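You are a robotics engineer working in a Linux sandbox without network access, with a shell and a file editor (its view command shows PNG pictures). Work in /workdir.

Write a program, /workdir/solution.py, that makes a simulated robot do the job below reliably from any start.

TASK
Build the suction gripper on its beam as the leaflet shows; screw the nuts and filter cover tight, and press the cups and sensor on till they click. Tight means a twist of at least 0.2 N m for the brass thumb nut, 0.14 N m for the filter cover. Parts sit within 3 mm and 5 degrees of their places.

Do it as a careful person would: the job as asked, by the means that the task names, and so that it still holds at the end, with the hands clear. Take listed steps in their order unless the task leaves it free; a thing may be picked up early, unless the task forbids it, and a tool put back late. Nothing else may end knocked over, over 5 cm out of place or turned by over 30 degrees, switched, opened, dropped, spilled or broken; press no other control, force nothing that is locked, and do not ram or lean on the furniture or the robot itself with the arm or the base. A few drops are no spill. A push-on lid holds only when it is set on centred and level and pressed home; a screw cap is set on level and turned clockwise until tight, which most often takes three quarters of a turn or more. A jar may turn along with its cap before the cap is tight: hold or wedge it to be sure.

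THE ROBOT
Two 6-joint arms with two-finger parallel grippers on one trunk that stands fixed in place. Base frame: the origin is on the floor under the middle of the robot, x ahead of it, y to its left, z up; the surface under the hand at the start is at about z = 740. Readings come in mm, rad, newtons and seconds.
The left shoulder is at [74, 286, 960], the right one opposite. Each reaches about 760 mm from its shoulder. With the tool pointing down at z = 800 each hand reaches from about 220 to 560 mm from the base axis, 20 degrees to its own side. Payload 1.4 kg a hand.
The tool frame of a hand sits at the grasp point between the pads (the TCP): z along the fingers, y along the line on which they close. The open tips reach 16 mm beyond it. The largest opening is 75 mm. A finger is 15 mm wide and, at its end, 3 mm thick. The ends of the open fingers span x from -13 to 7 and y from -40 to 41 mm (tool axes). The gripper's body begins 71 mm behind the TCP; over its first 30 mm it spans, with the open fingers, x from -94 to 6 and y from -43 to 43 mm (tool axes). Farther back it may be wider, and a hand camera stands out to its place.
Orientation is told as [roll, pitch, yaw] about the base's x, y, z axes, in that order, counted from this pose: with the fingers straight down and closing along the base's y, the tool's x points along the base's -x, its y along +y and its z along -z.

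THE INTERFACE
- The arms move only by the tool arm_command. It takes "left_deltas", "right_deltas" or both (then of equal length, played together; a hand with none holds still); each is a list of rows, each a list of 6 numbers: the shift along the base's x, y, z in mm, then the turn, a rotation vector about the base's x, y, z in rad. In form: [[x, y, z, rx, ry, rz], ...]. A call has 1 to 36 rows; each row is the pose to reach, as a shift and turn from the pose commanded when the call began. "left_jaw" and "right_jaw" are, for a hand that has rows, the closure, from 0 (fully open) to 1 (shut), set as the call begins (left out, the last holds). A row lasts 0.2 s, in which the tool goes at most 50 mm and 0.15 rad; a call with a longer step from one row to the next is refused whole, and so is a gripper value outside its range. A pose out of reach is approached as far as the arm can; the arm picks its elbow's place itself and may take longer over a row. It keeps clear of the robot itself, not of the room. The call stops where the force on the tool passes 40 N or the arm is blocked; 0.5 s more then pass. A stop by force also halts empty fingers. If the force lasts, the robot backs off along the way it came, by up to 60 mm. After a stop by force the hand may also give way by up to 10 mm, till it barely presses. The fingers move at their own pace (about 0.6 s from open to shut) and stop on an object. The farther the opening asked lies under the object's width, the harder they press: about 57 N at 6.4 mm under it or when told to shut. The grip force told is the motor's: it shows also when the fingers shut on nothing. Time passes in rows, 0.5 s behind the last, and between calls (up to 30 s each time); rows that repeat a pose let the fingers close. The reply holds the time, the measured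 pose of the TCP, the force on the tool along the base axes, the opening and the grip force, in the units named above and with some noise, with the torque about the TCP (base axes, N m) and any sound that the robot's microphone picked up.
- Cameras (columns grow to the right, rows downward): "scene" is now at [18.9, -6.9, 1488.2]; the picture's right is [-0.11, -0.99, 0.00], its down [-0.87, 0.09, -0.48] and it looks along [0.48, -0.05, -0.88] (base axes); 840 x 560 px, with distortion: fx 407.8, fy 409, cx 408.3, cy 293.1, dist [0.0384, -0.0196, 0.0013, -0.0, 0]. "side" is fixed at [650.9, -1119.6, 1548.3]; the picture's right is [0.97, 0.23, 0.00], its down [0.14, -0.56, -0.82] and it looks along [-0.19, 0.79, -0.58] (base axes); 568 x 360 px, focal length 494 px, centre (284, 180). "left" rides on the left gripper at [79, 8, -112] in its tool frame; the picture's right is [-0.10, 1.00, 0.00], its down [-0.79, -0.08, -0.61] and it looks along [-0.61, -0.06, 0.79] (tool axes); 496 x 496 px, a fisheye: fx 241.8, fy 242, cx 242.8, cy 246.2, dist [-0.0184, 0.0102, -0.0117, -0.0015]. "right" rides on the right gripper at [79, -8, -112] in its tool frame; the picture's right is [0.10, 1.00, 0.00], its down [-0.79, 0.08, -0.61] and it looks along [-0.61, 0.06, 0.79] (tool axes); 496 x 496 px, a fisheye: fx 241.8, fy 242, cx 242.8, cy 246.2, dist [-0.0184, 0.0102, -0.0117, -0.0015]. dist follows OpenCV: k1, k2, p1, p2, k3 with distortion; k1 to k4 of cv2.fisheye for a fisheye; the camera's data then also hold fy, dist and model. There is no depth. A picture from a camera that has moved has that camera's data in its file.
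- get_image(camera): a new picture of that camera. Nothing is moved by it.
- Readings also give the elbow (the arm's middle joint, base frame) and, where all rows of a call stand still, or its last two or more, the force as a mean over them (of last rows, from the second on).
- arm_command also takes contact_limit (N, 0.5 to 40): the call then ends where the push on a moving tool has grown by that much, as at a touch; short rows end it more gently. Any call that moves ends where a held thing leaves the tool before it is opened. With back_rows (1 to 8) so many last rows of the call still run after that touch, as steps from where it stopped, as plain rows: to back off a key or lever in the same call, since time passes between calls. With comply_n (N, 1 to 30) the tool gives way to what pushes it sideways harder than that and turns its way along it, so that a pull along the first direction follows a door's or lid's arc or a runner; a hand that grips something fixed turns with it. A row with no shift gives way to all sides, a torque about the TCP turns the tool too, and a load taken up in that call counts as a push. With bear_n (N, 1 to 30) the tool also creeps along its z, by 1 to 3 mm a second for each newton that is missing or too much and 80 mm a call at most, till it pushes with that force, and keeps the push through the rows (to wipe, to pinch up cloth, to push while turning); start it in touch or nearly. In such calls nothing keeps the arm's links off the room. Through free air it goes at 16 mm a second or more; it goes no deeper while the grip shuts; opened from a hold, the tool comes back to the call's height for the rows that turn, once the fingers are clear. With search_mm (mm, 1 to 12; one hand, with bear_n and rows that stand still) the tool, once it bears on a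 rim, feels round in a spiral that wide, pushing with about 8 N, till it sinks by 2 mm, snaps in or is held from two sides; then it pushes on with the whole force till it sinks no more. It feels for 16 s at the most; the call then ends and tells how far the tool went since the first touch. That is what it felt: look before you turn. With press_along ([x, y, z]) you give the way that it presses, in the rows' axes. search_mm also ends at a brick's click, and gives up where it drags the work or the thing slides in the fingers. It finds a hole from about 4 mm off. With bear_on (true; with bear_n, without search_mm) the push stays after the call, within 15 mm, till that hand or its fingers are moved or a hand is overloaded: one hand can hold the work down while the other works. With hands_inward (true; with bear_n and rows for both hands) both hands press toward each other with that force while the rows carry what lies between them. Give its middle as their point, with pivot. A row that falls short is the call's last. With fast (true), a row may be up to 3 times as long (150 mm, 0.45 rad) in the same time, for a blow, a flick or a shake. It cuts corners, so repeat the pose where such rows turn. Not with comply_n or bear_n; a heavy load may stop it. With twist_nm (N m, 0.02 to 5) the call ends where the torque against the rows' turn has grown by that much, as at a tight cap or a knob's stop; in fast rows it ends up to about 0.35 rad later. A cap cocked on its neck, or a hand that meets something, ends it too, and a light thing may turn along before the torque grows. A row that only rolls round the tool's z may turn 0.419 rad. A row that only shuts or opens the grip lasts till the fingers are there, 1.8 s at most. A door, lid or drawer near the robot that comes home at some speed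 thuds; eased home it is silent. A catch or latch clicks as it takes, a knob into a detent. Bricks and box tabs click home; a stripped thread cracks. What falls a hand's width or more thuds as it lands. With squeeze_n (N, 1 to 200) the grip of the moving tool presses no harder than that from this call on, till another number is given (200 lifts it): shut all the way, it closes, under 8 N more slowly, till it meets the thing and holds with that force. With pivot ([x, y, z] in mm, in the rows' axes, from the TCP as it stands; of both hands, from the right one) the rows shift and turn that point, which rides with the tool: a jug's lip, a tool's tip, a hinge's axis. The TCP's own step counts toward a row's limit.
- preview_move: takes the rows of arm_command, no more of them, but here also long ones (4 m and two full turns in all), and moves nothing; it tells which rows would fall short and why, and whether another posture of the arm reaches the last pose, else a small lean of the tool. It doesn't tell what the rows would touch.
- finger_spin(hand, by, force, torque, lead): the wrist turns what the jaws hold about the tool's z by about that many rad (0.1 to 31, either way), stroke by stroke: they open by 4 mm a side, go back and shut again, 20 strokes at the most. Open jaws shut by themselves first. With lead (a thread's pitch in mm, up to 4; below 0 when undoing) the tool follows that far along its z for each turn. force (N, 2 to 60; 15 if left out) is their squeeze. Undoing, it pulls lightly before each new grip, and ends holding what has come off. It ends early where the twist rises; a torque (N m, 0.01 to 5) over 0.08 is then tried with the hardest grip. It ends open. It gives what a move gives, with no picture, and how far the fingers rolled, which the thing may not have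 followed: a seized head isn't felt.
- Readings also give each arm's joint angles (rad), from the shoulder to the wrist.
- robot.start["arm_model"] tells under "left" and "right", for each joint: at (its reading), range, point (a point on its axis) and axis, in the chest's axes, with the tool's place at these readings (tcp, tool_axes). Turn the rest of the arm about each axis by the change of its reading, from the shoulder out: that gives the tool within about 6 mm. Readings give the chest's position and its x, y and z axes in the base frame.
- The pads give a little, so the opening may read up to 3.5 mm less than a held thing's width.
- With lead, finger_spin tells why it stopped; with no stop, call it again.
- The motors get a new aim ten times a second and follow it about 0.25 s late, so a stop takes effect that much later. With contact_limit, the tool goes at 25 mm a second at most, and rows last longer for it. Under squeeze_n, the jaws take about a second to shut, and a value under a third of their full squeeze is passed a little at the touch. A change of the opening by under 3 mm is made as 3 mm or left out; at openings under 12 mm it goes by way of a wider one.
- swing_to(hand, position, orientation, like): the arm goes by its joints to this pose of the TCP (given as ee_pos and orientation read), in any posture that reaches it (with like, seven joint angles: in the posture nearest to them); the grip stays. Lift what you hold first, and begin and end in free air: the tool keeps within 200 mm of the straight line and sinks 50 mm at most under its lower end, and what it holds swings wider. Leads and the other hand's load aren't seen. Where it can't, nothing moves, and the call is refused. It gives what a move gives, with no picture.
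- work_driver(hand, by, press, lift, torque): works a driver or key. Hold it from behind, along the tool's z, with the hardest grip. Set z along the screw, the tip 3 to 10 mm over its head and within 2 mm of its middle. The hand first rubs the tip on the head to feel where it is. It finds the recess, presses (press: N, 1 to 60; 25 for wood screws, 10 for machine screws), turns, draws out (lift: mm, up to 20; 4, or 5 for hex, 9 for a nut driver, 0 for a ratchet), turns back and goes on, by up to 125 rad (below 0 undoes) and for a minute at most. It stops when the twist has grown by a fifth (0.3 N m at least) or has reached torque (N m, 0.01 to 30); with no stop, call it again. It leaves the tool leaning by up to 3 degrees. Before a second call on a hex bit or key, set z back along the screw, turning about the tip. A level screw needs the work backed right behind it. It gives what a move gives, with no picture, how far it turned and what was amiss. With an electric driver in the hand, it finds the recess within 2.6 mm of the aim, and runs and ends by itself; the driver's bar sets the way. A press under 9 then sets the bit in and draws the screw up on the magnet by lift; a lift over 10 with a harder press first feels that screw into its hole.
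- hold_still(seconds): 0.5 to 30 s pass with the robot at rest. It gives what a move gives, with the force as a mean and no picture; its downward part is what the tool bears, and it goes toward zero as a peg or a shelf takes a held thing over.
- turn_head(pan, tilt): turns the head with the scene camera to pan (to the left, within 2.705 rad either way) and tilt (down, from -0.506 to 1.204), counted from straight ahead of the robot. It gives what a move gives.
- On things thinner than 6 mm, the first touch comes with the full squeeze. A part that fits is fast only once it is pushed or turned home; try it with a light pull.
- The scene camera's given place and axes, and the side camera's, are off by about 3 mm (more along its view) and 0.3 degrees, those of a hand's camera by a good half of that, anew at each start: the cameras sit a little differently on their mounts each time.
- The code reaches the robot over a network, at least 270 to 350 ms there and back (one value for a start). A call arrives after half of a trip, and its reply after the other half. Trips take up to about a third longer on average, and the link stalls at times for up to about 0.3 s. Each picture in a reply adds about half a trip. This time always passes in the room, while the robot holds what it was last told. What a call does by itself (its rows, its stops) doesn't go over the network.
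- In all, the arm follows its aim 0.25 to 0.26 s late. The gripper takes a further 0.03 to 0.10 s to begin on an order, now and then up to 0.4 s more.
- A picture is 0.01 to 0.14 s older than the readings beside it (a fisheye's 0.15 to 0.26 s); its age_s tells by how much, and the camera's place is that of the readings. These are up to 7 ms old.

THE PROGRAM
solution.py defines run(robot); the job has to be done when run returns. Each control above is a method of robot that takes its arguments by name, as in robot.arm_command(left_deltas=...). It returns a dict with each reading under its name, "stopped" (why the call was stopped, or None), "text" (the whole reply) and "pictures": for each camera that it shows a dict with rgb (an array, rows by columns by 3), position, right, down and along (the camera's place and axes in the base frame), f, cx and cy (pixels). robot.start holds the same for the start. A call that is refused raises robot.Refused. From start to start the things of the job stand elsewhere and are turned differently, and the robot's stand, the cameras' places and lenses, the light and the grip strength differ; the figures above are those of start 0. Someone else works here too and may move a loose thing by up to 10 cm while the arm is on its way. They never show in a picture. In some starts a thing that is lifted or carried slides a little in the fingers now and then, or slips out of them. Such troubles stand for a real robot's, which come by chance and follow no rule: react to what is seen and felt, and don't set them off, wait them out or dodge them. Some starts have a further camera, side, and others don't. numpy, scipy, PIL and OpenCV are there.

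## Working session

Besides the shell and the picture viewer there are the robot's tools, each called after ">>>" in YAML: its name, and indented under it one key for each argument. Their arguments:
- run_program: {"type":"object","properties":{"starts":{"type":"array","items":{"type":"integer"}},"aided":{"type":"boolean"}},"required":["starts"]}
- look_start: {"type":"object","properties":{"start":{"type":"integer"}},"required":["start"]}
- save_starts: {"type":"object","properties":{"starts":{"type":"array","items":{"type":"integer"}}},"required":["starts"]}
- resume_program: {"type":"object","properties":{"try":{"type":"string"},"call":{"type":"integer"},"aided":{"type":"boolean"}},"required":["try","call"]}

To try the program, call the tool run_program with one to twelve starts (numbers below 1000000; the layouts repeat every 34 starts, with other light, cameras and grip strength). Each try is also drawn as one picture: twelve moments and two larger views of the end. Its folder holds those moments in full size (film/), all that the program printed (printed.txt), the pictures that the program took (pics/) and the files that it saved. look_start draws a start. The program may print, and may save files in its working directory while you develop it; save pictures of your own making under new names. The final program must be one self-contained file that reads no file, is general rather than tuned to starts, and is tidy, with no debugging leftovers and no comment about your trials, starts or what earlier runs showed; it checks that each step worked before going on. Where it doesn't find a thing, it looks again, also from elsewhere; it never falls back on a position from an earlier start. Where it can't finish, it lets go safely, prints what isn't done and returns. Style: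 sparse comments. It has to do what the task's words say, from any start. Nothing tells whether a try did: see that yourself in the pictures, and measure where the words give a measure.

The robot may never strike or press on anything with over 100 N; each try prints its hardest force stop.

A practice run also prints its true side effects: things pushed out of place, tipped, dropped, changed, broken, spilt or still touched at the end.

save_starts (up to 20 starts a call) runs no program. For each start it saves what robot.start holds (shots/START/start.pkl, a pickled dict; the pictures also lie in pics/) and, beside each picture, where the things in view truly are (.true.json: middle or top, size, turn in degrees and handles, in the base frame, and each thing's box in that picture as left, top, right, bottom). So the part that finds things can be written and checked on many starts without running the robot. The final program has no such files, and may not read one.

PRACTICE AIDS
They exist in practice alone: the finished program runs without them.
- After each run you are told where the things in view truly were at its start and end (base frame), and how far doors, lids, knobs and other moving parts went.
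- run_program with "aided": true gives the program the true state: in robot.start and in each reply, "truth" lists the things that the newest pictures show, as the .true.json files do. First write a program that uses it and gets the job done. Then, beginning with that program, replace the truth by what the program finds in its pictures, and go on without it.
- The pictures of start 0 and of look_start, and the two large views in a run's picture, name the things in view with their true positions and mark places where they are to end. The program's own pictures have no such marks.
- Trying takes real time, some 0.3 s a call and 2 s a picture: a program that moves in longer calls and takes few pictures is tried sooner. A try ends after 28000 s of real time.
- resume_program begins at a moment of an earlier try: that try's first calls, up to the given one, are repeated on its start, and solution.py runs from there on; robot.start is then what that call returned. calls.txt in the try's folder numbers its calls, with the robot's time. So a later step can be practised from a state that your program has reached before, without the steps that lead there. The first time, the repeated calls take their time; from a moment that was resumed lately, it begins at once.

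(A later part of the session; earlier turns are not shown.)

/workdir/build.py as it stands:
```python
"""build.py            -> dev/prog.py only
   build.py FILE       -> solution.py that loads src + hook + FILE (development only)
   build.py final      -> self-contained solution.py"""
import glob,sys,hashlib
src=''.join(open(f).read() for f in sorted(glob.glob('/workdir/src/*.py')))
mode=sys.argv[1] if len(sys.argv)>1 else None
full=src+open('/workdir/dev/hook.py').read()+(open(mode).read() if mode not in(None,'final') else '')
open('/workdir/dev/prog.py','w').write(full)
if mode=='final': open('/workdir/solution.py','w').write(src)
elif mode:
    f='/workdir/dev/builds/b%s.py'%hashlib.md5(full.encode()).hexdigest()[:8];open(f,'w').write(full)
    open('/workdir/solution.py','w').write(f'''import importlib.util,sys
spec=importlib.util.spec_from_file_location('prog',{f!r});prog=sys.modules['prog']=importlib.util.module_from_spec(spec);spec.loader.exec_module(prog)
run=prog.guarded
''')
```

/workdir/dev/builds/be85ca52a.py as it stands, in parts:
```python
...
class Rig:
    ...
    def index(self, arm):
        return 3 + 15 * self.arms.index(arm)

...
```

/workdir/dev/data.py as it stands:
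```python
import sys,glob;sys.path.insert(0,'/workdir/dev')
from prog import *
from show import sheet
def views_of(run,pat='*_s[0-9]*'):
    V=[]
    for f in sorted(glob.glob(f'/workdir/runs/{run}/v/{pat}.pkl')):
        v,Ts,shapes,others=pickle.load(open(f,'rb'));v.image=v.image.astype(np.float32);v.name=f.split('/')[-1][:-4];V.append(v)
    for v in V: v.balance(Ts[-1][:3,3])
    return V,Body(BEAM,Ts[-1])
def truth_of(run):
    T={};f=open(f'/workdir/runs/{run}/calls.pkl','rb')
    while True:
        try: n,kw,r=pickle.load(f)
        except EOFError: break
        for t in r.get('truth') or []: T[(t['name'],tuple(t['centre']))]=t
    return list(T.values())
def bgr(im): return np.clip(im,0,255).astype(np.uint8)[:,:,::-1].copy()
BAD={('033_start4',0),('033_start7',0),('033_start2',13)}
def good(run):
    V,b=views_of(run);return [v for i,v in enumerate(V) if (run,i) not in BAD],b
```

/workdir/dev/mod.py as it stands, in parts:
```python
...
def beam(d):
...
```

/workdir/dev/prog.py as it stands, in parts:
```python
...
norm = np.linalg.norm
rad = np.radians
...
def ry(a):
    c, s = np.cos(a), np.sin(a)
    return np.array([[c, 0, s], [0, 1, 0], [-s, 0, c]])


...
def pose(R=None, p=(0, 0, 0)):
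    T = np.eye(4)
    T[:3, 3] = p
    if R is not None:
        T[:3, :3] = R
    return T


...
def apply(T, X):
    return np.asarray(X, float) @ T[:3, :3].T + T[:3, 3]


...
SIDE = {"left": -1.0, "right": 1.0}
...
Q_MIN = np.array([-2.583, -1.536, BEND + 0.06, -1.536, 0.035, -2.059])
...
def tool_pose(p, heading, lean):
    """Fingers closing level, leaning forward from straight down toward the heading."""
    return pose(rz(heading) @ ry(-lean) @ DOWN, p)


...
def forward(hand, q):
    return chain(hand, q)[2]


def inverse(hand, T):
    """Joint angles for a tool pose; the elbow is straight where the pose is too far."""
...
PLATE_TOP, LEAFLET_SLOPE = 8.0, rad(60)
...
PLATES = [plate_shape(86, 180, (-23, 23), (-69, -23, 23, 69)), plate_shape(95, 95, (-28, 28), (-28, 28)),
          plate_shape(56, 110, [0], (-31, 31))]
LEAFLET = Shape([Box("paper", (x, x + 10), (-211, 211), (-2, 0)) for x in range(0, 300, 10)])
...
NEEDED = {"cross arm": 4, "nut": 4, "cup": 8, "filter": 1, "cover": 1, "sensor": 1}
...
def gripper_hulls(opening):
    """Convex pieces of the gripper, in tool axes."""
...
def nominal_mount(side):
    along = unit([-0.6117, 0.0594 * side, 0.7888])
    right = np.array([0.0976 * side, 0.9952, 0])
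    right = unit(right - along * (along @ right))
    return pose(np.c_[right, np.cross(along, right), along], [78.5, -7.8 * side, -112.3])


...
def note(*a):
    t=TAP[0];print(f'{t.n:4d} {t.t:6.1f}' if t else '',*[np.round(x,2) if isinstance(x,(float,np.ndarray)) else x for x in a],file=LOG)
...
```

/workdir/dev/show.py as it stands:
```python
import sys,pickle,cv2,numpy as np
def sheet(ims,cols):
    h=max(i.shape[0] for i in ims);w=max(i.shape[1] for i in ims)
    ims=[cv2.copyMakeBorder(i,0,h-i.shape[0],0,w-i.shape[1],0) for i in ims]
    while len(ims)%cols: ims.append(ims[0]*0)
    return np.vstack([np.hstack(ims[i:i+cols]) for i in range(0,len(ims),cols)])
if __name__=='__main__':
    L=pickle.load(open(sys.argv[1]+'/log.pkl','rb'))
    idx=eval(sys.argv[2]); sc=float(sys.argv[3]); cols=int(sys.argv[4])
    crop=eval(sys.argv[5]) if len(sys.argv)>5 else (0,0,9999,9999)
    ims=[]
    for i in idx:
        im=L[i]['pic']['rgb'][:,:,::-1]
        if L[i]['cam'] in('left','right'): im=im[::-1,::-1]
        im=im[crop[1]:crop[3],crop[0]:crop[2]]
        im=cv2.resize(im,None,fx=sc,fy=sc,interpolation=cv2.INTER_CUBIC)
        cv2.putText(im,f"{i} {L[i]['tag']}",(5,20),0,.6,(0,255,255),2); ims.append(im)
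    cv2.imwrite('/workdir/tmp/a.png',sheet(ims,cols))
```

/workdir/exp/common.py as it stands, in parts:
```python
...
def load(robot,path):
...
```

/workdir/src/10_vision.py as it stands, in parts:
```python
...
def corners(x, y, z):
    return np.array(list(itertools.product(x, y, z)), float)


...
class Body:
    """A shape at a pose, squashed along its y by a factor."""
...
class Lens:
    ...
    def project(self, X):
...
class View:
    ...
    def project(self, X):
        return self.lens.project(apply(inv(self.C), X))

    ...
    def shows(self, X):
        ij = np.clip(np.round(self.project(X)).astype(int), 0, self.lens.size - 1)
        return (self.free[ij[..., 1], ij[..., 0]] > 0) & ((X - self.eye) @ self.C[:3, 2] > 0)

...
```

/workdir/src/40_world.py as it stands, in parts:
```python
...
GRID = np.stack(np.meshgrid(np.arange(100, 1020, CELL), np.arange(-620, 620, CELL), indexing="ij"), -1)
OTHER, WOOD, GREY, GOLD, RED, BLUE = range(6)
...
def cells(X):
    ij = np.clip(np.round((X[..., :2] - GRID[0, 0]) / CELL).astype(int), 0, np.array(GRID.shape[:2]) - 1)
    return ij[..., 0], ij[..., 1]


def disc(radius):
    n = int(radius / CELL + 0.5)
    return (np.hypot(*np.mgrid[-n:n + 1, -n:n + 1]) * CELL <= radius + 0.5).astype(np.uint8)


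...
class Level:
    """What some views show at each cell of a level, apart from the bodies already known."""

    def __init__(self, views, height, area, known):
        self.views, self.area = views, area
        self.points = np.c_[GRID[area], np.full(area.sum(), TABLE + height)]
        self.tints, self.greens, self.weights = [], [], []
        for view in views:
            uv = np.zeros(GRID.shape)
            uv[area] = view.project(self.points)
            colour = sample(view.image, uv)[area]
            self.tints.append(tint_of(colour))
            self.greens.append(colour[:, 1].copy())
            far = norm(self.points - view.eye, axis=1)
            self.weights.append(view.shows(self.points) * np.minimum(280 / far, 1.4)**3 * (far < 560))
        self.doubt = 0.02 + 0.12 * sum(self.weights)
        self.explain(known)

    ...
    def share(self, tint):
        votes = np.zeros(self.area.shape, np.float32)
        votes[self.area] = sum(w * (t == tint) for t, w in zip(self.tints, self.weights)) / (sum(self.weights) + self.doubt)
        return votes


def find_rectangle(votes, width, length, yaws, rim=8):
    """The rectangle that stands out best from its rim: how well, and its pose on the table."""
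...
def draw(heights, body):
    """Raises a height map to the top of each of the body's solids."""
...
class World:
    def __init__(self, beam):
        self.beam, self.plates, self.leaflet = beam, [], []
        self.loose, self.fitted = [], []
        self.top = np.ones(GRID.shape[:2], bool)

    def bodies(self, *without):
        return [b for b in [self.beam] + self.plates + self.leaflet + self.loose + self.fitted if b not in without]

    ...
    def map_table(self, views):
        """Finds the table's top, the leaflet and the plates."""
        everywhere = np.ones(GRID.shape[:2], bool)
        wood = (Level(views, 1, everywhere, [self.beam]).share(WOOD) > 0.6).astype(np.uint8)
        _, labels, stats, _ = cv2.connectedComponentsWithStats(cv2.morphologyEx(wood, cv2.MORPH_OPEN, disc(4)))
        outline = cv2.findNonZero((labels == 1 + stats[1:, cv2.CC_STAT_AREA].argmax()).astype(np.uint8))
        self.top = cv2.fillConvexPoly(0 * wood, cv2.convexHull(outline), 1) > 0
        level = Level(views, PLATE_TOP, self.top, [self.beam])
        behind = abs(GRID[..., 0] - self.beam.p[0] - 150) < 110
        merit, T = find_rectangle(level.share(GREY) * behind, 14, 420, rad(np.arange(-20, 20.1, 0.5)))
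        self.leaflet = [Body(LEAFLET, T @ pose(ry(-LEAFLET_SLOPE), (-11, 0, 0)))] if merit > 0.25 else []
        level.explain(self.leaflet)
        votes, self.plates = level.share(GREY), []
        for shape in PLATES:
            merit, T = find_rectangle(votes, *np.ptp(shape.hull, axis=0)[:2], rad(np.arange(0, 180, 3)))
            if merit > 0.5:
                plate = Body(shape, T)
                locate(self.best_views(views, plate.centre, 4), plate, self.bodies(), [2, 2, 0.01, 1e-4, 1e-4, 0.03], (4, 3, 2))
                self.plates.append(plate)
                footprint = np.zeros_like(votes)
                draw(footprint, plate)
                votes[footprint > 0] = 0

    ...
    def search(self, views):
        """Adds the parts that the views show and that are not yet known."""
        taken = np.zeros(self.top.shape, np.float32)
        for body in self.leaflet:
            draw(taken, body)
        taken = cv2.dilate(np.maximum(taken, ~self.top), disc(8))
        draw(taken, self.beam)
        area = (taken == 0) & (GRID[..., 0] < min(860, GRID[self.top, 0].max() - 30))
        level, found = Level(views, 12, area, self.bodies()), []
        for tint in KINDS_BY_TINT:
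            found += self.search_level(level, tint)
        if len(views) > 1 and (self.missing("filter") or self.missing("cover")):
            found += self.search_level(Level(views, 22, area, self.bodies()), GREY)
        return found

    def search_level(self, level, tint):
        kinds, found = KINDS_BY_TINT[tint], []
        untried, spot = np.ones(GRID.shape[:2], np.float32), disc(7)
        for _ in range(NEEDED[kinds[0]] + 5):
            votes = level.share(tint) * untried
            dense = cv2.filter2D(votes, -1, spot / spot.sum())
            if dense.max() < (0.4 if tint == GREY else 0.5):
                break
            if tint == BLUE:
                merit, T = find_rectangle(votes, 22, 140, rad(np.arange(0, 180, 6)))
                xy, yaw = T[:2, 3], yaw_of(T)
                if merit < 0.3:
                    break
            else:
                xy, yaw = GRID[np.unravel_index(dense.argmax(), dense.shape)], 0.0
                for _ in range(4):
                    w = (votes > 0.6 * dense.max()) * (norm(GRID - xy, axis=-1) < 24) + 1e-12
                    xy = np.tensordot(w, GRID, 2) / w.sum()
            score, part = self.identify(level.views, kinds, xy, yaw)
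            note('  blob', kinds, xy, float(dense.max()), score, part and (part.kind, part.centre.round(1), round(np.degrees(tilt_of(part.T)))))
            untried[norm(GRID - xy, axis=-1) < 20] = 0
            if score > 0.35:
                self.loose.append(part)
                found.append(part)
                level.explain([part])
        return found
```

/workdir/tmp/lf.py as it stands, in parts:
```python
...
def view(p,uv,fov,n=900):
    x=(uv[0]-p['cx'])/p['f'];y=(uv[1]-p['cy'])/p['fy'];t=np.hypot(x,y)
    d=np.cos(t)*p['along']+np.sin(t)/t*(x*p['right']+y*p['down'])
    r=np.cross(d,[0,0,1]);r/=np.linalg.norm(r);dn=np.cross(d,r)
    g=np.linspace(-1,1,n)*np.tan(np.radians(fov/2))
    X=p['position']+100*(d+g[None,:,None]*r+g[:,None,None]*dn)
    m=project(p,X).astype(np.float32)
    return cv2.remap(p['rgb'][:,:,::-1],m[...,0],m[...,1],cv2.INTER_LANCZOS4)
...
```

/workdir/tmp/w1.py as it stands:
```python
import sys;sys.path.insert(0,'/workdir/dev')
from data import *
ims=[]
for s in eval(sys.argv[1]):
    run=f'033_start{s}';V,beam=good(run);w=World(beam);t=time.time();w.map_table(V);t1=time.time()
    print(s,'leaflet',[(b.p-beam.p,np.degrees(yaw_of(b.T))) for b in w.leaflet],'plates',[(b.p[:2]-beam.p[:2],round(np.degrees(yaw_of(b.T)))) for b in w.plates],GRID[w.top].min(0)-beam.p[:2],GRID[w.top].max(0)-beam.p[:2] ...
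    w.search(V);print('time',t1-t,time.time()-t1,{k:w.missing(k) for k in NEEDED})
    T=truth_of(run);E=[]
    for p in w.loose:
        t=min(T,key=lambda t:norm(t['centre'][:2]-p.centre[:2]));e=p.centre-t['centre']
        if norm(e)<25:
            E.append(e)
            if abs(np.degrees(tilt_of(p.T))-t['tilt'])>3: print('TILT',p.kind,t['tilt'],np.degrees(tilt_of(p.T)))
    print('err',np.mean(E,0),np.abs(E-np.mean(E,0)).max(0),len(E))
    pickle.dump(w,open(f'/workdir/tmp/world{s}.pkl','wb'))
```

```bash
cd /workdir && python3 - <<'EOF'
p='src/40_world.py';s=open(p).read()
s=s.replace('''    def __init__(self, views, height, area, known):''','''    def __init__(self, views, height, area, known, top):''')
s=s.replace('''            far = norm(self.points - view.eye, axis=1)
            self.weights.append(view.shows(self.points) * np.minimum(280 / far, 1.4)**3 * (far < 560))
''','''            D = self.points - view.eye
            far, ground = norm(D, axis=1), self.points - D * (height - 1) / D[:, 2:]
            self.weights.append(view.shows(self.points) * np.minimum(280 / far, 1.4)**3 * (far < 560) * top[cells(ground)])
''')
s=s.replace("Level(views, 1, everywhere, [self.beam])","Level(views, 1, everywhere, [self.beam], everywhere)")
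s=s.replace("Level(views, PLATE_TOP, self.top, [self.beam])","Level(views, PLATE_TOP, self.top, [self.beam], everywhere)")
s=s.replace("Level(views, 12, area, self.bodies())","Level(views, 12, area, self.bodies(), top)").replace("Level(views, 22, area, self.bodies())","Level(views, 22, area, self.bodies(), top)")
s=s.replace('''        taken = np.zeros(self.top.shape, np.float32)
        for body in self.leaflet:
            draw(taken, body)
        taken = cv2.dilate(np.maximum(taken, ~self.top), disc(8))
        draw(taken, self.beam)
        area = (taken == 0) & (GRID[..., 0] < min(860, GRID[self.top, 0].max() - 30))
''','''        taken = np.zeros(self.top.shape, np.float32)
        for body in self.leaflet:
            draw(taken, body)
        taken = cv2.dilate(taken, disc(8))
        draw(taken, self.beam)
        top = cv2.erode(self.top.astype(np.uint8), disc(3)) > 0
        area = top & (taken == 0) & (GRID[..., 0] < 860)
''')
s=s.replace("        self.leaflet = [Body(LEAFLET","        note('leaflet',merit,T[:3,3])\n        self.leaflet = [Body(LEAFLET")
open(p,'w').write(s)
EOF
python3 build.py; python3 tmp/w1.py "[4,7,11]" | grep -v -E "\['(cup|cross arm|nut', 'sensor)'\].* 0\.[6-9][0-9]? \(.*, 0\)"
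```

```text
 leaflet 0.5186072 [620.  112.5 740. ]
4 leaflet [(array([ 62.89, 130.35,   0.  ]), np.float64(2.0))] plates [(array([-169.94, -130.41]), 0), (array([-15.17, 305.62]), 0), (array([   9.1 , -305.48]), 90)] [-263.62 -466.77] [348.88 468.23]
   blob ['nut', 'sensor'] [ 323.   -321.75] 0.88 0.76 ('sensor', array([ 322.9, -322.4,  749. ]), 90)
   blob ['cover', 'filter'] [ 536.68 -277.15] 0.88 0.35 ('filter', array([ 537.9, -275.1,  748.2]), 89)
   blob ['cover', 'filter'] [ 722.23 -228.2 ] 0.85 0.8 ('cover', array([ 710.4, -227. ,  757.7]), 0)
   blob ['cover', 'filter'] [785.55 -81.9 ] 0.78 0.12 ('filter', array([788.4, -83. , 748.3]), 90)
   blob ['cover', 'filter'] [398.26 372.19] 0.47 0.08 ('filter', array([402.2, 371.4, 751.1]), 0)
   blob ['cover', 'filter'] [786.48 -39.05] 0.46 0.07 ('filter', array([788.5, -36.9, 748.8]), 91)
   blob ['cover', 'filter'] [ 351.46 -232.36] 0.4 0.14 ('filter', array([ 350.9, -228.5,  759.1]), 0)
   blob ['cover', 'filter'] [ 531.09 -277.07] 0.82 0.21 ('filter', array([ 533.3, -274. ,  747.7]), 89)
   blob ['cover', 'filter'] [344.5   38.41] 0.53 0.31 ('filter', array([346.4,  38.9, 751.1]), 0)
   blob ['cover', 'filter'] [473.46 -10.55] 0.48 0.34 ('filter', array([473.9, -10.4, 747.9]), 89)
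   blob ['cover', 'filter'] [356.09 378.91] 0.47 0.11 ('filter', array([354.4, 377.5, 751. ]), 0)
   blob ['cover', 'filter'] [ 474.97 -129.22] 0.46 0.28 ('filter', array([ 474.6, -127.5,  751.1]), 0)
   blob ['cover', 'filter'] [324.06 150.5 ] 0.46 0.35 ('filter', array([326.5, 151.6, 751.1]), 0)
time 3.85494327545166 14.935620307922363 {'cross arm': 0, 'nut': 0, 'cup': 0, 'filter': 0, 'cover': 0, 'sensor': 0}
err [3.05 4.82 0.39] [1.67 1.53 0.31] 15
 leaflet 0.47216702 [677.5  10.  740. ]
7 leaflet [(array([128.93,  34.39,   0.  ]), np.float64(-1.5000000000000002))] plates [(array([-167.4 , -131.88]), 0), (array([-16.92, 305.26]), 0), (array([  10.95, -305.43]), 90)] [-265.07 -465.9 ] [349.93 466.6 ]
   blob ['nut', 'sensor'] [442.67 -76.1 ] 0.89 0.75 ('sensor', array([442.5, -76. , 749. ]), 90)
   blob ['nut', 'sensor'] [634.7  335.53] 0.88 0.59 ('nut', array([636.8, 337. , 747.1]), 0)
   blob ['cover', 'filter'] [ 451.38 -264.72] 0.83 0.8 ('cover', array([ 449.5, -266.7,  757.7]), 0)
   blob ['cover', 'filter'] [ 830.81 -183.9 ] 0.69 0.2 ('filter', array([ 830.3, -184.2,  747.8]), 90)
   blob ['cover', 'filter'] [843.38 201.01] 0.63 0.17 ('filter', array([841.9, 196.7, 751. ]), 0)
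   blob ['cover', 'filter'] [ 649.86 -259.44] 0.61 0.71 ('filter', array([ 642.4, -258. ,  751. ]), 0)
   blob ['cover', 'filter'] [ 341.91 -236.76] 0.42 0.33 ('filter', array([ 336.4, -235.9,  755.2]), 92)
time 3.595686912536621 11.761927366256714 {'cross arm': 0, 'nut': 0, 'cup': 0, 'filter': 0, 'cover': 0, 'sensor': 0}
err [-5.48 -1.53  0.37] [3.97 2.2  0.32] 16
 leaflet 0.47921145 [747.5  22.5 740. ]
11 leaflet [(array([242.24,  -2.64,   0.  ]), np.float64(-0.0))] plates [(array([-171.47, -129.69]), 1), (array([ 50.85, 297.05]), 86), (array([   7.35, -306.16]), 90)] [-266.76 -465.14] [350.74 467.36]
   blob ['nut', 'sensor'] [ 565.41 -367.81] 0.88 0.85 ('sensor', array([ 566.6, -368.5,  749. ]), 90)
   blob ['cover', 'filter'] [635.85   5.  ] 0.89 0.08 ('filter', array([638.3,   7. , 747.1]), 91)
   blob ['cover', 'filter'] [636.28  46.17] 0.89 0.15 ('cover', array([633.5,  51. , 757.7]), 0)
   blob ['cover', 'filter'] [ 492.72 -235.98] 0.89 0.57 ('cover', array([ 489.9, -234.1,  755. ]), 90)
   blob ['cover', 'filter'] [669.64  25.33] 0.89 0.13 ('filter', array([665.1,  21.9, 751. ]), 0)
   blob ['cover', 'filter'] [636.48  92.01] 0.89 0.15 ('filter', array([638.7,  92.7, 751. ]), 0)
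   blob ['cover', 'filter'] [636.75 149.44] 0.89 0.1 ('cover', array([635. , 144.9, 757.7]), 0)
   blob ['cover', 'filter'] [626.48   4.69] 0.89 0.08 ('cover', array([626. ,   7.9, 757.7]), 0)
   blob ['cover', 'filter'] [628.59  44.25] 0.89 0.08 ('filter', array([627.3,  44. , 751. ]), 0)
   blob ['cover', 'filter'] [625.31  93.75] 0.89 0.32 ('filter', array([629.2,  90.7, 751. ]), 0)
   blob ['cover', 'filter'] [625.   -37.77] 0.89 0.07 ('filter', array([625.9, -36.4, 751.1]), 0)
   blob ['cover', 'filter'] [ 622.74 -106.29] 0.89 0.11 ('filter', array([ 620.4, -106. ,  751. ]), 0)
   blob ['cover', 'filter'] [628.62 150.11] 0.89 0.08 ('filter', array([627.1, 147.8, 751. ]), 0)
time 3.4463515281677246 18.08144998550415 {'cross arm': 0, 'nut': 0, 'cup': 0, 'filter': 1, 'cover': 0, 'sensor': 0}
err [ 1.35 -1.74  0.39] [2.74 2.27 0.31] 15
```

```bash
cd /workdir && python3 - <<'EOF'
p='src/40_world.py';s=open(p).read()
a=s.index('        everywhere = np.ones(GRID.shape[:2], bool)');b=s.index('        for shape in PLATES:')
s=s[:a]+'''        everywhere = np.ones(GRID.shape[:2], bool)
        level = Level(views, 1, everywhere, [self.beam], everywhere)
        wood, grey = level.share(WOOD), level.share(GREY)
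        _, labels, stats, _ = cv2.connectedComponentsWithStats(cv2.erode((wood > 0.5).astype(np.uint8), disc(4)))
        outline = cv2.findNonZero((labels == 1 + stats[1:, cv2.CC_STAT_AREA].argmax()).astype(np.uint8))
        self.top = cv2.dilate(cv2.fillConvexPoly(np.zeros(wood.shape, np.uint8), cv2.convexHull(outline), 1), disc(4)) > 0
        foot = np.minimum(np.roll(grey, -2, 0), np.roll(wood, 3, 0)) * (abs(GRID[..., 0] - self.beam.p[0] - 150) < 120)
        merit, T = find_rectangle(foot, 8, 420, rad(np.arange(-20, 20.1, 0.5)))
        note('leaflet',merit,T[:3,3])
        self.leaflet = [Body(LEAFLET, T @ pose(ry(-LEAFLET_SLOPE), (-4, 0, 0)))] if merit > 0.25 else []
        votes, self.plates = Level(views, PLATE_TOP, self.top, [self.beam] + self.leaflet, self.top).share(GREY), []
'''+s[b:]
s=s.replace('''        for body in self.leaflet:
            draw(taken, body)
        taken = cv2.dilate(taken, disc(8))
''','''        for body in self.leaflet:
            draw(taken, body)
        taken = cv2.dilate(taken, disc(6))
''')
s=s.replace('''        untried, spot = np.ones(GRID.shape[:2], np.float32), disc(7)
        for _ in range(NEEDED[kinds[0]] + 5):
''','''        taken, spot = np.zeros(GRID.shape[:2], np.float32), disc(7)
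        for part in self.loose:
            draw(taken, part)
        untried = (cv2.dilate(taken, disc(4)) == 0).astype(np.float32)
        for _ in range(NEEDED[kinds[0]] + 5):
''')
s=s.replace("            if score > 0.35:","            if score + 0.4 * dense.max() > 0.62:")
s=s.replace('''            if dense.max() < (0.4 if tint == GREY else 0.5):
                break''','''            if dense.max() < (0.4 if tint == GREY else 0.5) or (tint == GREY and not any(map(self.missing, kinds))):
                break''')
open(p,'w').write(s)
EOF
python3 build.py; python3 tmp/w1.py "[1,2,4,7,11,16]" | grep -v -E "\['(cup|cross arm|nut', 'sensor)'\].* 0\.[5-9][0-9]? \(.*, 0\)" | cut -c1-150
```

```text
 leaflet 0.69175607 [727.5  50.  740. ]
1 leaflet [(array([129.95,  17.96,   0.  ]), np.float64(-3.0000000000000004))] plates [(array([-167.52, -116.31]), 6), (array([-14.41, 306.73]), 0), (
   blob ['nut', 'sensor'] [ 471.78 -273.1 ] 0.89 0.78 ('sensor', array([ 470.8, -273.5,  749. ]), 90)
   blob ['cup'] [ 367.17 -160.81] 0.88 0.78 ('cup', array([ 368.1, -161.1,  751.3]), 83)
   blob ['cover', 'filter'] [ 520.3 -209.7] 0.77 0.8 ('cover', array([ 516.4, -212.3,  757.7]), 0)
   blob ['cover', 'filter'] [ 489.53 -383.85] 0.52 0.72 ('filter', array([ 486.9, -376.9,  751. ]), 0)
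time 3.460040807723999 7.759538173675537 {'cross arm': 0, 'nut': 0, 'cup': 0, 'filter': 0, 'cover': 0, 'sensor': 0}
err [0.11 5.5  0.41] [1.98 3.36 0.87] 16
 leaflet 0.6848498 [732.5 -80.  740. ]
2 leaflet [(array([131.66, -52.01,   0.  ]), np.float64(-0.0))] plates [(array([-168.71, -129.75]), 0), (array([ -7.81, 344.02]), 13), (array([   9.18
   blob ['cross arm'] [392.5  55. ] 0.88 0.48 ('cross arm', array([393.7,  54.2, 763.5]), 0)
   blob ['nut', 'sensor'] [511.11 -38.81] 0.89 0.61 ('sensor', array([511. , -38.8, 749. ]), 90)
   blob ['nut', 'sensor'] [642.32 368.73] 0.88 0.56 ('nut', array([644.2, 369.2, 751.9]), 97)
   blob ['cover', 'filter'] [ 521.82 -122.7 ] 0.87 0.85 ('cover', array([ 518.6, -123.9,  757.7]), 0)
   blob ['cover', 'filter'] [ 344.38 -223.33] 0.58 0.53 ('filter', array([ 345. , -224. ,  751.1]), 0)
time 3.3781282901763916 12.087921857833862 {'cross arm': 0, 'nut': 0, 'cup': 0, 'filter': 0, 'cover': 0, 'sensor': 0}
TILT nut 90 96.83420107105941
err [ 3.72 -5.62  0.36] [5.05 3.69 0.41] 16
 leaflet 0.6749008 [620. 115. 740.]
4 leaflet [(array([ 69.89, 133.1 ,   0.  ]), np.float64(2.0))] plates [(array([-169.94, -130.41]), 0), (array([-15.17, 305.62]), 0), (array([   9.1 , 
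   blob ['nut', 'sensor'] [ 323.   -321.75] 0.88 0.76 ('sensor', array([ 322.9, -322.4,  749. ]), 90)
   blob ['cover', 'filter'] [ 536.68 -277.15] 0.88 0.35 ('filter', array([ 537.9, -275.1,  748.2]), 89)
   blob ['cover', 'filter'] [ 722.23 -228.2 ] 0.85 0.8 ('cover', array([ 710.4, -227. ,  757.7]), 0)
time 3.3221068382263184 6.225494384765625 {'cross arm': 0, 'nut': 0, 'cup': 0, 'filter': 0, 'cover': 0, 'sensor': 0}
err [2.98 4.77 0.38] [1.6  1.59 0.3 ] 16
 leaflet 0.6450002 [677.5  10.  740. ]
7 leaflet [(array([135.93,  34.21,   0.  ]), np.float64(-1.5000000000000002))] plates [(array([-167.4 , -131.88]), 0), (array([-16.92, 305.26]), 0), (
   blob ['nut', 'sensor'] [442.67 -76.1 ] 0.89 0.75 ('sensor', array([442.5, -76. , 749. ]), 90)
   blob ['cover', 'filter'] [ 451.38 -264.72] 0.83 0.8 ('cover', array([ 449.5, -266.7,  757.7]), 0)
   blob ['cover', 'filter'] [ 833.19 -184.64] 0.67 0.2 ('filter', array([ 831.4, -184.5,  747.4]), 90)
   blob ['cover', 'filter'] [843.83 200.16] 0.63 0.09 ('filter', array([842.2, 196. , 751. ]), 0)
   blob ['cover', 'filter'] [ 649.86 -259.44] 0.61 0.71 ('filter', array([ 642.4, -258. ,  751. ]), 0)
time 3.3232133388519287 9.712453603744507 {'cross arm': 0, 'nut': 0, 'cup': 0, 'filter': 0, 'cover': 0, 'sensor': 0}
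err [-5.48 -1.53  0.37] [3.97 2.2  0.32] 16
 leaflet 0.6734361 [627.5  22.5 740. ]
11 leaflet [(array([129.24,  -2.64,   0.  ]), np.float64(-0.0))] plates [(array([-171.47, -129.69]), 1), (array([ 50.85, 297.05]), 86), (array([   7.3
   blob ['nut', 'sensor'] [ 565.41 -367.81] 0.88 0.85 ('sensor', array([ 566.6, -368.5,  749. ]), 90)
   blob ['cover', 'filter'] [ 492.72 -235.98] 0.89 0.57 ('cover', array([ 489.9, -234.1,  755. ]), 90)
   blob ['cover', 'filter'] [ 789.9  -171.33] 0.8 0.07 ('filter', array([ 790.8, -171.2,  748.2]), 91)
   blob ['cover', 'filter'] [ 586.49 -118.04] 0.52 0.76 ('filter', array([ 580.7, -117.8,  751. ]), 0)
time 3.2163102626800537 7.10560941696167 {'cross arm': 0, 'nut': 0, 'cup': 0, 'filter': 0, 'cover': 0, 'sensor': 0}
err [ 1.25 -1.86  0.37] [2.64 2.4  0.32] 16
 leaflet 0.7031734 [767.5 135.  740. ]
16 leaflet [(array([122.36, 100.42,   0.  ]), np.float64(3.0000000000000004))] plates [(array([-152.61,  -91.27]), 173), (array([-15.97, 305.49]), 0),
   blob ['nut', 'sensor'] [569.65 332.3 ] 0.89 0.64 ('nut', array([571. , 331.8, 751.2]), 45)
   blob ['nut', 'sensor'] [ 721.05 -348.56] 0.88 0.81 ('sensor', array([ 724.6, -349.8,  749. ]), 90)
   blob ['cover', 'filter'] [ 555.19 -275.59] 0.81 0.92 ('cover', array([ 552.2, -270.2,  757.7]), 0)
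   blob ['cover', 'filter'] [ 559.71 -340.25] 0.52 0.74 ('filter', array([ 555. , -332.4,  751. ]), 0)
time 3.4333744049072266 7.498085021972656 {'cross arm': 0, 'nut': 0, 'cup': 0, 'filter': 0, 'cover': 0, 'sensor': 0}
err [-2.03  7.02  0.37] [2.63 2.38 0.32] 16
```

```bash
cd /workdir && grep -h -E "hover|twirl|light|press|dip|over |down|height" runs/027_start0/log.txt runs/030_start0/log.txt runs/031_start0/log.txt | grep -v -E "left [01]|right [01]" | cut -c1-130 | head -60; grep -h -E "^ *[0-9]+ +[0-9.]+ [0-9]+ turned" runs/032_start0/log.txt | cut -c1-150
cat > tmp/c2.py <<'EOF'
import sys;sys.path.insert(0,'/workdir/dev')
from data import *
ims=[]
for n,cam in((0,'side'),(0,'scene'),(3,'scene'),(11,'scene'),(5,'side'),(6,'side'),(8,'side')):
    s=pickle.load(open(f'/workdir/shots/{n}/start.pkl','rb'))
    if cam not in s['pictures']: continue
    v=View(s['pictures'][cam])
    for h in SIDE:
        T=forward(h,np.delete(s[h+'_joint angles'],2));c=v.project(apply(T,[20,0,-100]))
        if not(30<c[0]<v.lens.size[0]-30 and 30<c[1]<v.lens.size[1]-30): continue
        k=norm(apply(T,[20,0,-100])-v.eye)/v.lens.f[0]*1.1;w=int(380/k)
        im=cv2.resize(cv2.getRectSubPix(bgr(255*(v.image/255).clip(0,1)**.5),(w,w),tuple(map(float,c))),(380,380),interpolation=cv2.INTER_CUBIC)
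        M=nominal_mount(SIDE[h]);B=corners((-21,21),(-21,21),(-40,2))
        for X in [apply(T@M,B)]+[apply(T,g) for g in gripper_hulls(75)]:
            uv=((v.project(X)-c)*380/w+190).astype(np.int32);cv2.polylines(im,[cv2.convexHull(uv)],True,(0,255,255),1)
        ims.append(im)
cv2.imwrite('/workdir/tmp/a.png',sheet(ims[:10],5))
EOF
python3 tmp/c2.py
```

```text
  21   54.2    over cross arm 0.61 229 [-0.31  0.74  0.   -0.    0.   -0.09] sd [0.13 0.24 0.01 0.01 0.01 0.17] at [309.69  76.74 
  36   82.0 hover [ 0.5  -0.36 26.04] tilt [-0.24 -0.52] F [ 1.3 -0.8 -1.8] 21.4
  37   86.7  twirl [-1.11 -0.51 24.57] tilt [0.27 0.17] F [ 3.81 -3.09  0.7 ] 21.4
  43   96.4 hover [-1.57 -0.11 24.56] tilt [0.01 0.2 ] F [-1.4 -0.  -1.3] 21.4
  44  101.1  twirl [-2.93  0.37 23.1 ] tilt [-0.02  0.26] F [ 4.31 -2.49  0.6 ] 21.4
  49  109.5 hover [ 2.37  0.1  26.47] tilt [-0.33  0.06] F [ 1.1  0.  -1.6] 21.4
  50  114.2  twirl [-1.42  0.51 14.49] tilt [ 0.7  -0.12] F [ 4.91 -3.19 -0.8 ] 21.4
  51  116.1 down 10 [-1.18  0.18  2.6 ] tilt [0.23 0.1 ] F [0.78 0.14 2.49] 21.4
  52  117.7 down 0 [-1.52  0.33  1.69] tilt [0.34 0.06] F [-1.36  1.12  7.58] 21.4
  53  119.4 press 8 [-1.51  0.33  1.69] tilt [0.34 0.06] F [0.09 0.2  8.12] 21.4
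  59  128.7    over cup 0.77 100 [-0.01  1.63  0.    0.    0.    0.  ] sd [0.26 0.21 0.01 0.01 0.01 0.01] at [401.99 168.63 740.  
  71  150.1 hover [ 0.01  0.04 10.01] tilt [0.18 0.06] F [0.  0.  0.1] 17.2
  72  154.4  twirl [-0.75  0.33  7.07] tilt [0.54 0.63] F [ 6.15 -1.35  1.4 ] 17.2
  77  163.7 hover [-1.41  0.04  9.7 ] tilt [-0.08  0.07] F [ 4.27 -0.88  0.  ] 17.2
  78  167.9  twirl [-4.17  0.42  5.52] tilt [0.73 0.5 ] F [4.37 0.01 1.7 ] 17.0
  81  171.8 press 5 [-6.22 -2.41  3.06] tilt [1.26 0.49] F [ 0.78 -0.02  2.37] 12.8
  82  173.4 press 8 [-6.81 -2.04  2.24] tilt [1.32 0.35] F [3.11 0.22 5.34] 12.8
  83  175.1 press 11 [-5.37 -2.04 -0.71] tilt [1.   0.47] F [1.6  0.44 6.93] 12.8
  84  176.8 press 14 [-5.82 -2.04 -2.23] tilt [1.16 0.41] F [ 0.31 -0.06  8.57] 12.8
  85  178.4 press 17 [-6.72 -1.66 -3.81] tilt [1.34 0.23] F [-0.56 -0.33 11.67] 12.8
  86  180.1 press 20 [-7.37 -1.66 -4.39] tilt [1.45 0.19] F [ 0.16 -0.15 15.09] 12.8
  87  181.7 press 24 [-12.93  -1.56  -8.72] tilt [ 2.72 -0.32] F [-2.01 -0.52 19.02] 13.1
  91  186.1 cup height [ 0.38 -0.03  2.61] []
 236  588.9 light [-0.32 -0.7  10.45] tilt [-0.17 -0.02] F [-0.52  0.01  0.07] 20.4 1.4
 237  588.9 light [-0.3  -0.79 10.58] tilt [-0.22 -0.02] F [-0.52  0.01  0.07] 20.4 1.4
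 244  598.2 hover [ 1.1  -0.94 10.15] tilt [-0.64 -0.2 ] F [-0.55 -0.52  0.3 ] 20.4 2.2
 248  603.2 hover [ 0.63 -0.26 10.09] tilt [-0.71 -0.58] F [-1.4  -0.83  0.5 ] 20.4 0.5
 250  607.8 twirl [-1.51 -0.27  3.57] tilt [ 0.12 -0.62] F [7.11 1.23 1.1 ] 21.1 4.9
 255  613.9 cup height [0.27 0.06 0.95] [([549.0, 117.0, 827.0], 0, 128.0, [815.0, 838.0])]
 260  623.3 over [ 0.37  0.04 22.24] F [ 0.43 -0.59 -0.3 ] 0.3
 261  625.4 dip [ 2.43  0.06 21.18] F [-4.6   0.14  3.21] 0.2
 262  626.8 press 6 [ 1.22  0.05 19.88] F [-0.74  0.28  4.21] 0.2
 264  628.9 press 9 [ 2.41  1.06 20.92] F [-0.49  0.18  5.35] 0.2
 266  630.9 press 12 [ 1.88  0.55 18.29] F [-2.76  0.55  8.21] 0.2
 268  632.9 press 15 [ 2.46  0.43 17.97] F [-1.13 -0.16 11.4 ] 0.2
 270  634.9 press 18 [ 1.75  0.34 16.81] F [-1.46 -0.3  14.18] 0.2
 272  636.9 press 21 [ 1.67  0.35 15.71] F [-0.05  0.64 17.33] 0.2
 274  639.0 press 24 [ 1.68  0.46 15.66] F [-2.23  0.52 20.43] 0.2
 276  641.0 press 28 [ 0.74  0.62 13.54] F [-2.01  0.17 24.08] 0.2
 283  649.9 cup height [0.22 0.12 0.52] [([549.0, 117.0, 825.0], 0, 127.0, [814.0, 837.0])]
 294  676.2    over filter 0.52 111 [ 3.25  7.65  0.    0.   -0.    0.  ] sd [0.35 0.27 0.01 0.01 0.01 0.01] at [ 622.25 -162.35  
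 309  702.0 hover [ 0.48 -0.03 16.38] tilt [-0.07  0.64] F [ 1.71 -0.12 -1.1 ] 15.6
 310  705.3  twirl [ 0.99 -1.   13.5 ] tilt [-0.38  0.19] F [2.61 0.32 0.6 ] 15.6
 314  712.1 hover [-1.69  0.03 17.2 ] tilt [0.37 0.03] F [1.89 0.86 0.6 ] 15.6
 315  715.4  twirl [-4.16  0.01 14.3 ] tilt [0.59 0.07] F [2.33 0.47 4.5 ] 15.6
 319  722.2 hover [ 2.54 -0.03 16.97] tilt [-0.09  0.06] F [ 0.46 -0.8   0.6 ] 15.6
 320  725.4  twirl [ 0.78 -0.11  9.58] tilt [0.4  0.11] F [3.66 0.53 0.4 ] 15.6
 321  727.5 down [ 0.14 -0.23 -0.88] tilt [0.31 0.02] F [-0.2  -0.28  5.79] 15.6
 322  729.1 press 6 [ 0.14 -0.23 -0.87] tilt [0.31 0.02] F [0.78 0.05 5.97] 15.6
 323  730.8 press 10 [ 0.14 -0.23 -0.88] tilt [0.31 0.02] F [ 0.2  -0.15  7.68] 15.6
 324  732.4 press 14 [-0.98 -0.24 -2.27] tilt [0.53 0.06] F [ 1.41  0.1  10.93] 15.6
 328  738.0 height [ 0.01 -0.27  0.24] [([492.0, -221.0, 806.0], 0, -151.0, [795.0, 817.0])]
 330  742.3    over cover 0.83 153 [-0.13  1.32  0.   -0.    0.    0.  ] sd [0.21 0.16 0.01 0.01 0.01 0.01] at [ 360.24 -369.24  7
 332  745.2    near cover 0.76 137 [-0.92 -0.74  0.    0.    0.   -0.  ] sd [0.25 0.15 0.01 0.01 0.01 0.01] at [ 359.32 -369.98  7
 339  758.9    held cover 0.8 72 [ 0.26  0.17  0.25 -0.01  0.    0.  ] at [ 490.86 -214.66  829.04]
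 341  761.5    held cover 0.82 73 [ 0.28  0.2   0.28  0.04 -0.03  0.  ] at [ 496.14 -216.81  823.47]
 349  774.9 hover [0.86 0.16 8.37] tilt [-0.12 -0.05] F [ 0.84  0.15 -0.1 ] 30.4
 350  778.0  twirl [0.01 0.16 6.81] tilt [ 0.04 -0.02] F [2.9  0.26 4.3 ] 30.4
 352  781.9 hover [-1.8  -0.06  7.76] tilt [0.05 0.04] F [ 0.96 -0.28 -0.9 ] 30.4
 353  785.0  twirl [-2.63 -0.06  5.74] tilt [0.19 0.07] F [2.11 0.41 4.7 ] 30.4
 410  940.4 4 turned -4.09 F [ 3.87  0.59 -0.3 ] [-0.01, -0.01, 0.07] about 0.07 29.1
 411  942.1 8 turned -7.89 F [ 4.28  0.96 -0.11] [-0.02, 0.14, 0.06] about 0.06 29.1
 412  943.7 12 turned -12.37 F [ 1.12 -0.34  3.97] [0.07, 0.13, 0.07] about 0.07 29.1
 413  945.4 16 turned -16.44 F [ 1.3  -0.5   1.75] [0.04, 0.06, 0.1] about 0.1 29.1
 414  947.0 20 turned -20.11 F [2.84 0.15 1.67] [0.01, 0.12, 0.09] about 0.09 29.1
 415  948.7 24 turned -24.13 F [3.61 0.3  1.7 ] [0.05, 0.2, 0.08] about 0.08 29.1
 416  950.3 30 turned -30.21 F [ 3.31 -0.72  1.21] [0.28, 0.29, 0.07] about 0.07 29.1
```

View /workdir/tmp/a.png

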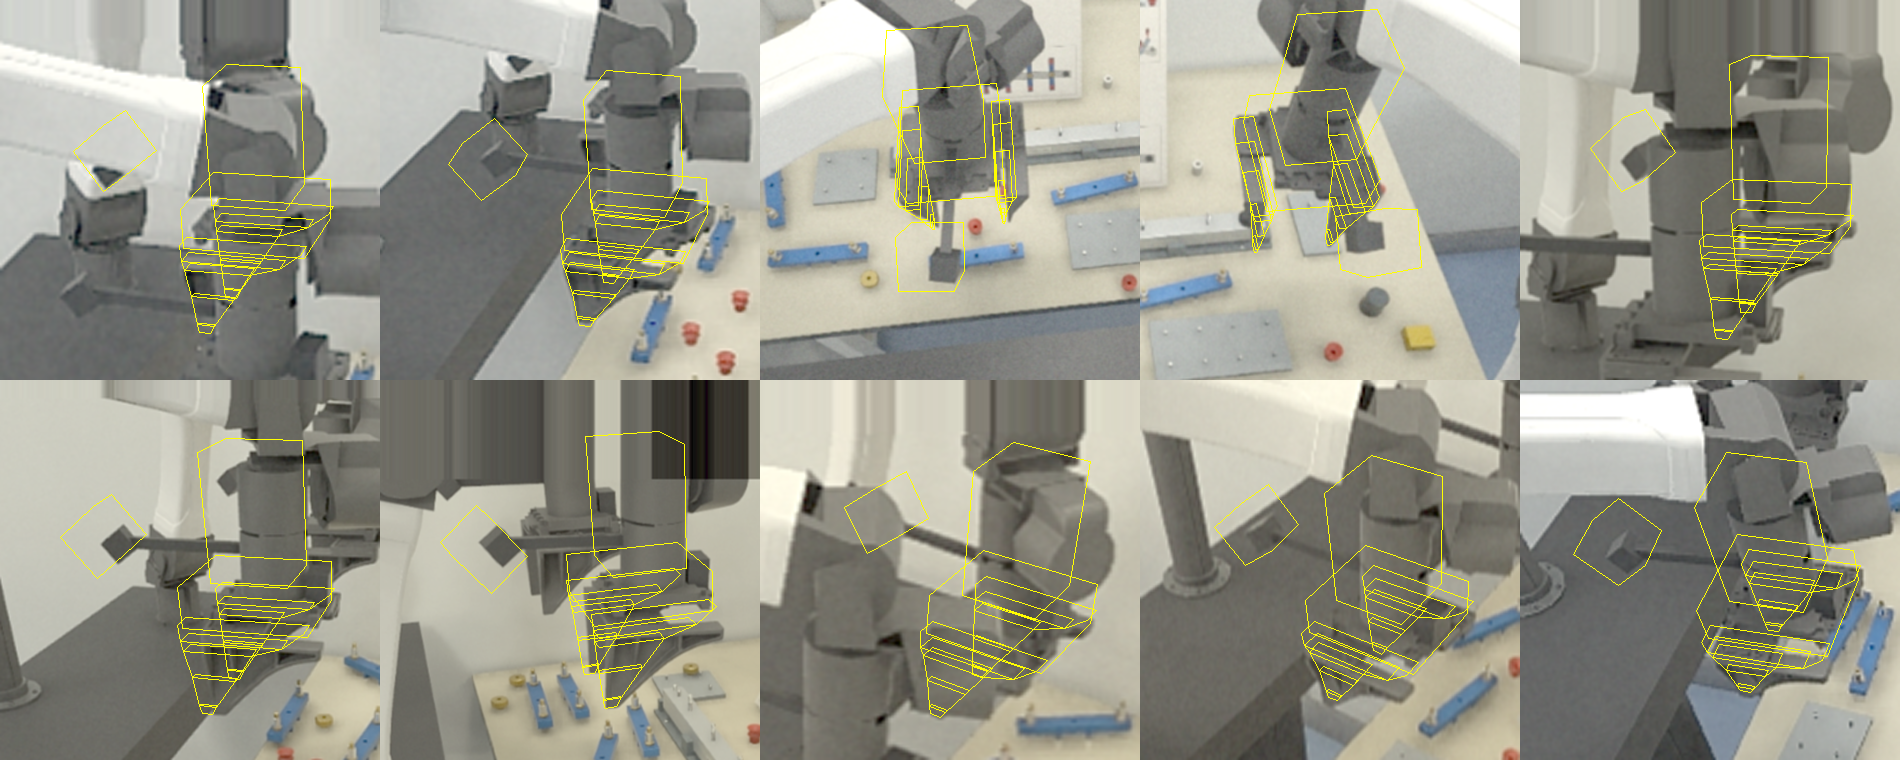

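```bash
cd /workdir && cat > tmp/c3.py <<'EOF'
import sys;sys.path.insert(0,'/workdir/dev')
from data import *
ims=[]
for n,cam,h in((0,'scene','left'),(0,'scene','right'),(3,'scene','right'),(11,'scene','left'),(11,'scene','right'),(10,'scene','left'),(10,'scene','right'),(4,'scene','right'),(7,'scene','right'),(2,'scene','right')):
    s=pickle.load(open(f'/workdir/shots/{n}/start.pkl','rb'));v=View(s['pictures'][cam])
    T=forward(h,np.delete(s[h+'_joint angles'],2));M=nominal_mount(SIDE[h]);p=apply(T@M,[0,0,-10]);c=v.project(p)
    k=norm(p-v.eye)/v.lens.f[0];w=int(100/k)
    im=cv2.resize(cv2.getRectSubPix(bgr(255*(v.image/255).clip(0,1)**.5),(w,w),tuple(map(float,c))),(300,300),interpolation=cv2.INTER_CUBIC)
    uv=((v.project(apply(T@M,corners((-10,10),(-10,10),(-20,0))))-c)*300/w+150).astype(np.int32);cv2.polylines(im,[cv2.convexHull(uv)],True,(0,255,255),1)
    ims.append(im)
cv2.imwrite('/workdir/tmp/a.png',sheet(ims,5))
for ln in range(0,80,5):
    out=[]
    for z,G in((750,(1,0,8)),(758,(1,0,10)),(815,(1,0,8))):
        r=max(r for r in range(300,800) if inverse('right',tool_pose((60+r,-300,z),0,rad(ln))@pose(None,-np.array(G)))[2]>Q_MIN[2]+.12)
        out.append(r)
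    T=tool_pose((0,0,0),0,rad(ln))@pose(None,(-1,0,-8))
    print(ln,out,'cam low',apply(T@nominal_mount(1),corners((-10,10),(-10,10),(-20,0)))[:,2].min().round(1))
EOF
python3 tmp/c3.py
```

```text
0 [487, 486, 478] cam low 114.1
5 [509, 508, 499] cam low 106.2
10 [531, 530, 521] cam low 97.4
15 [553, 552, 543] cam low 87.9
20 [575, 575, 566] cam low 77.7
25 [597, 597, 588] cam low 67.0
30 [618, 618, 610] cam low 55.7
35 [639, 640, 632] cam low 44.0
40 [659, 660, 653] cam low 32.0
45 [677, 679, 674] cam low 19.7
50 [695, 696, 693] cam low 7.2
55 [710, 712, 710] cam low -6.2
60 [724, 727, 726] cam low -20.4
65 [736, 738, 740] cam low -34.4
70 [745, 748, 751] cam low -48.2
75 [752, 755, 760] cam low -61.6
```

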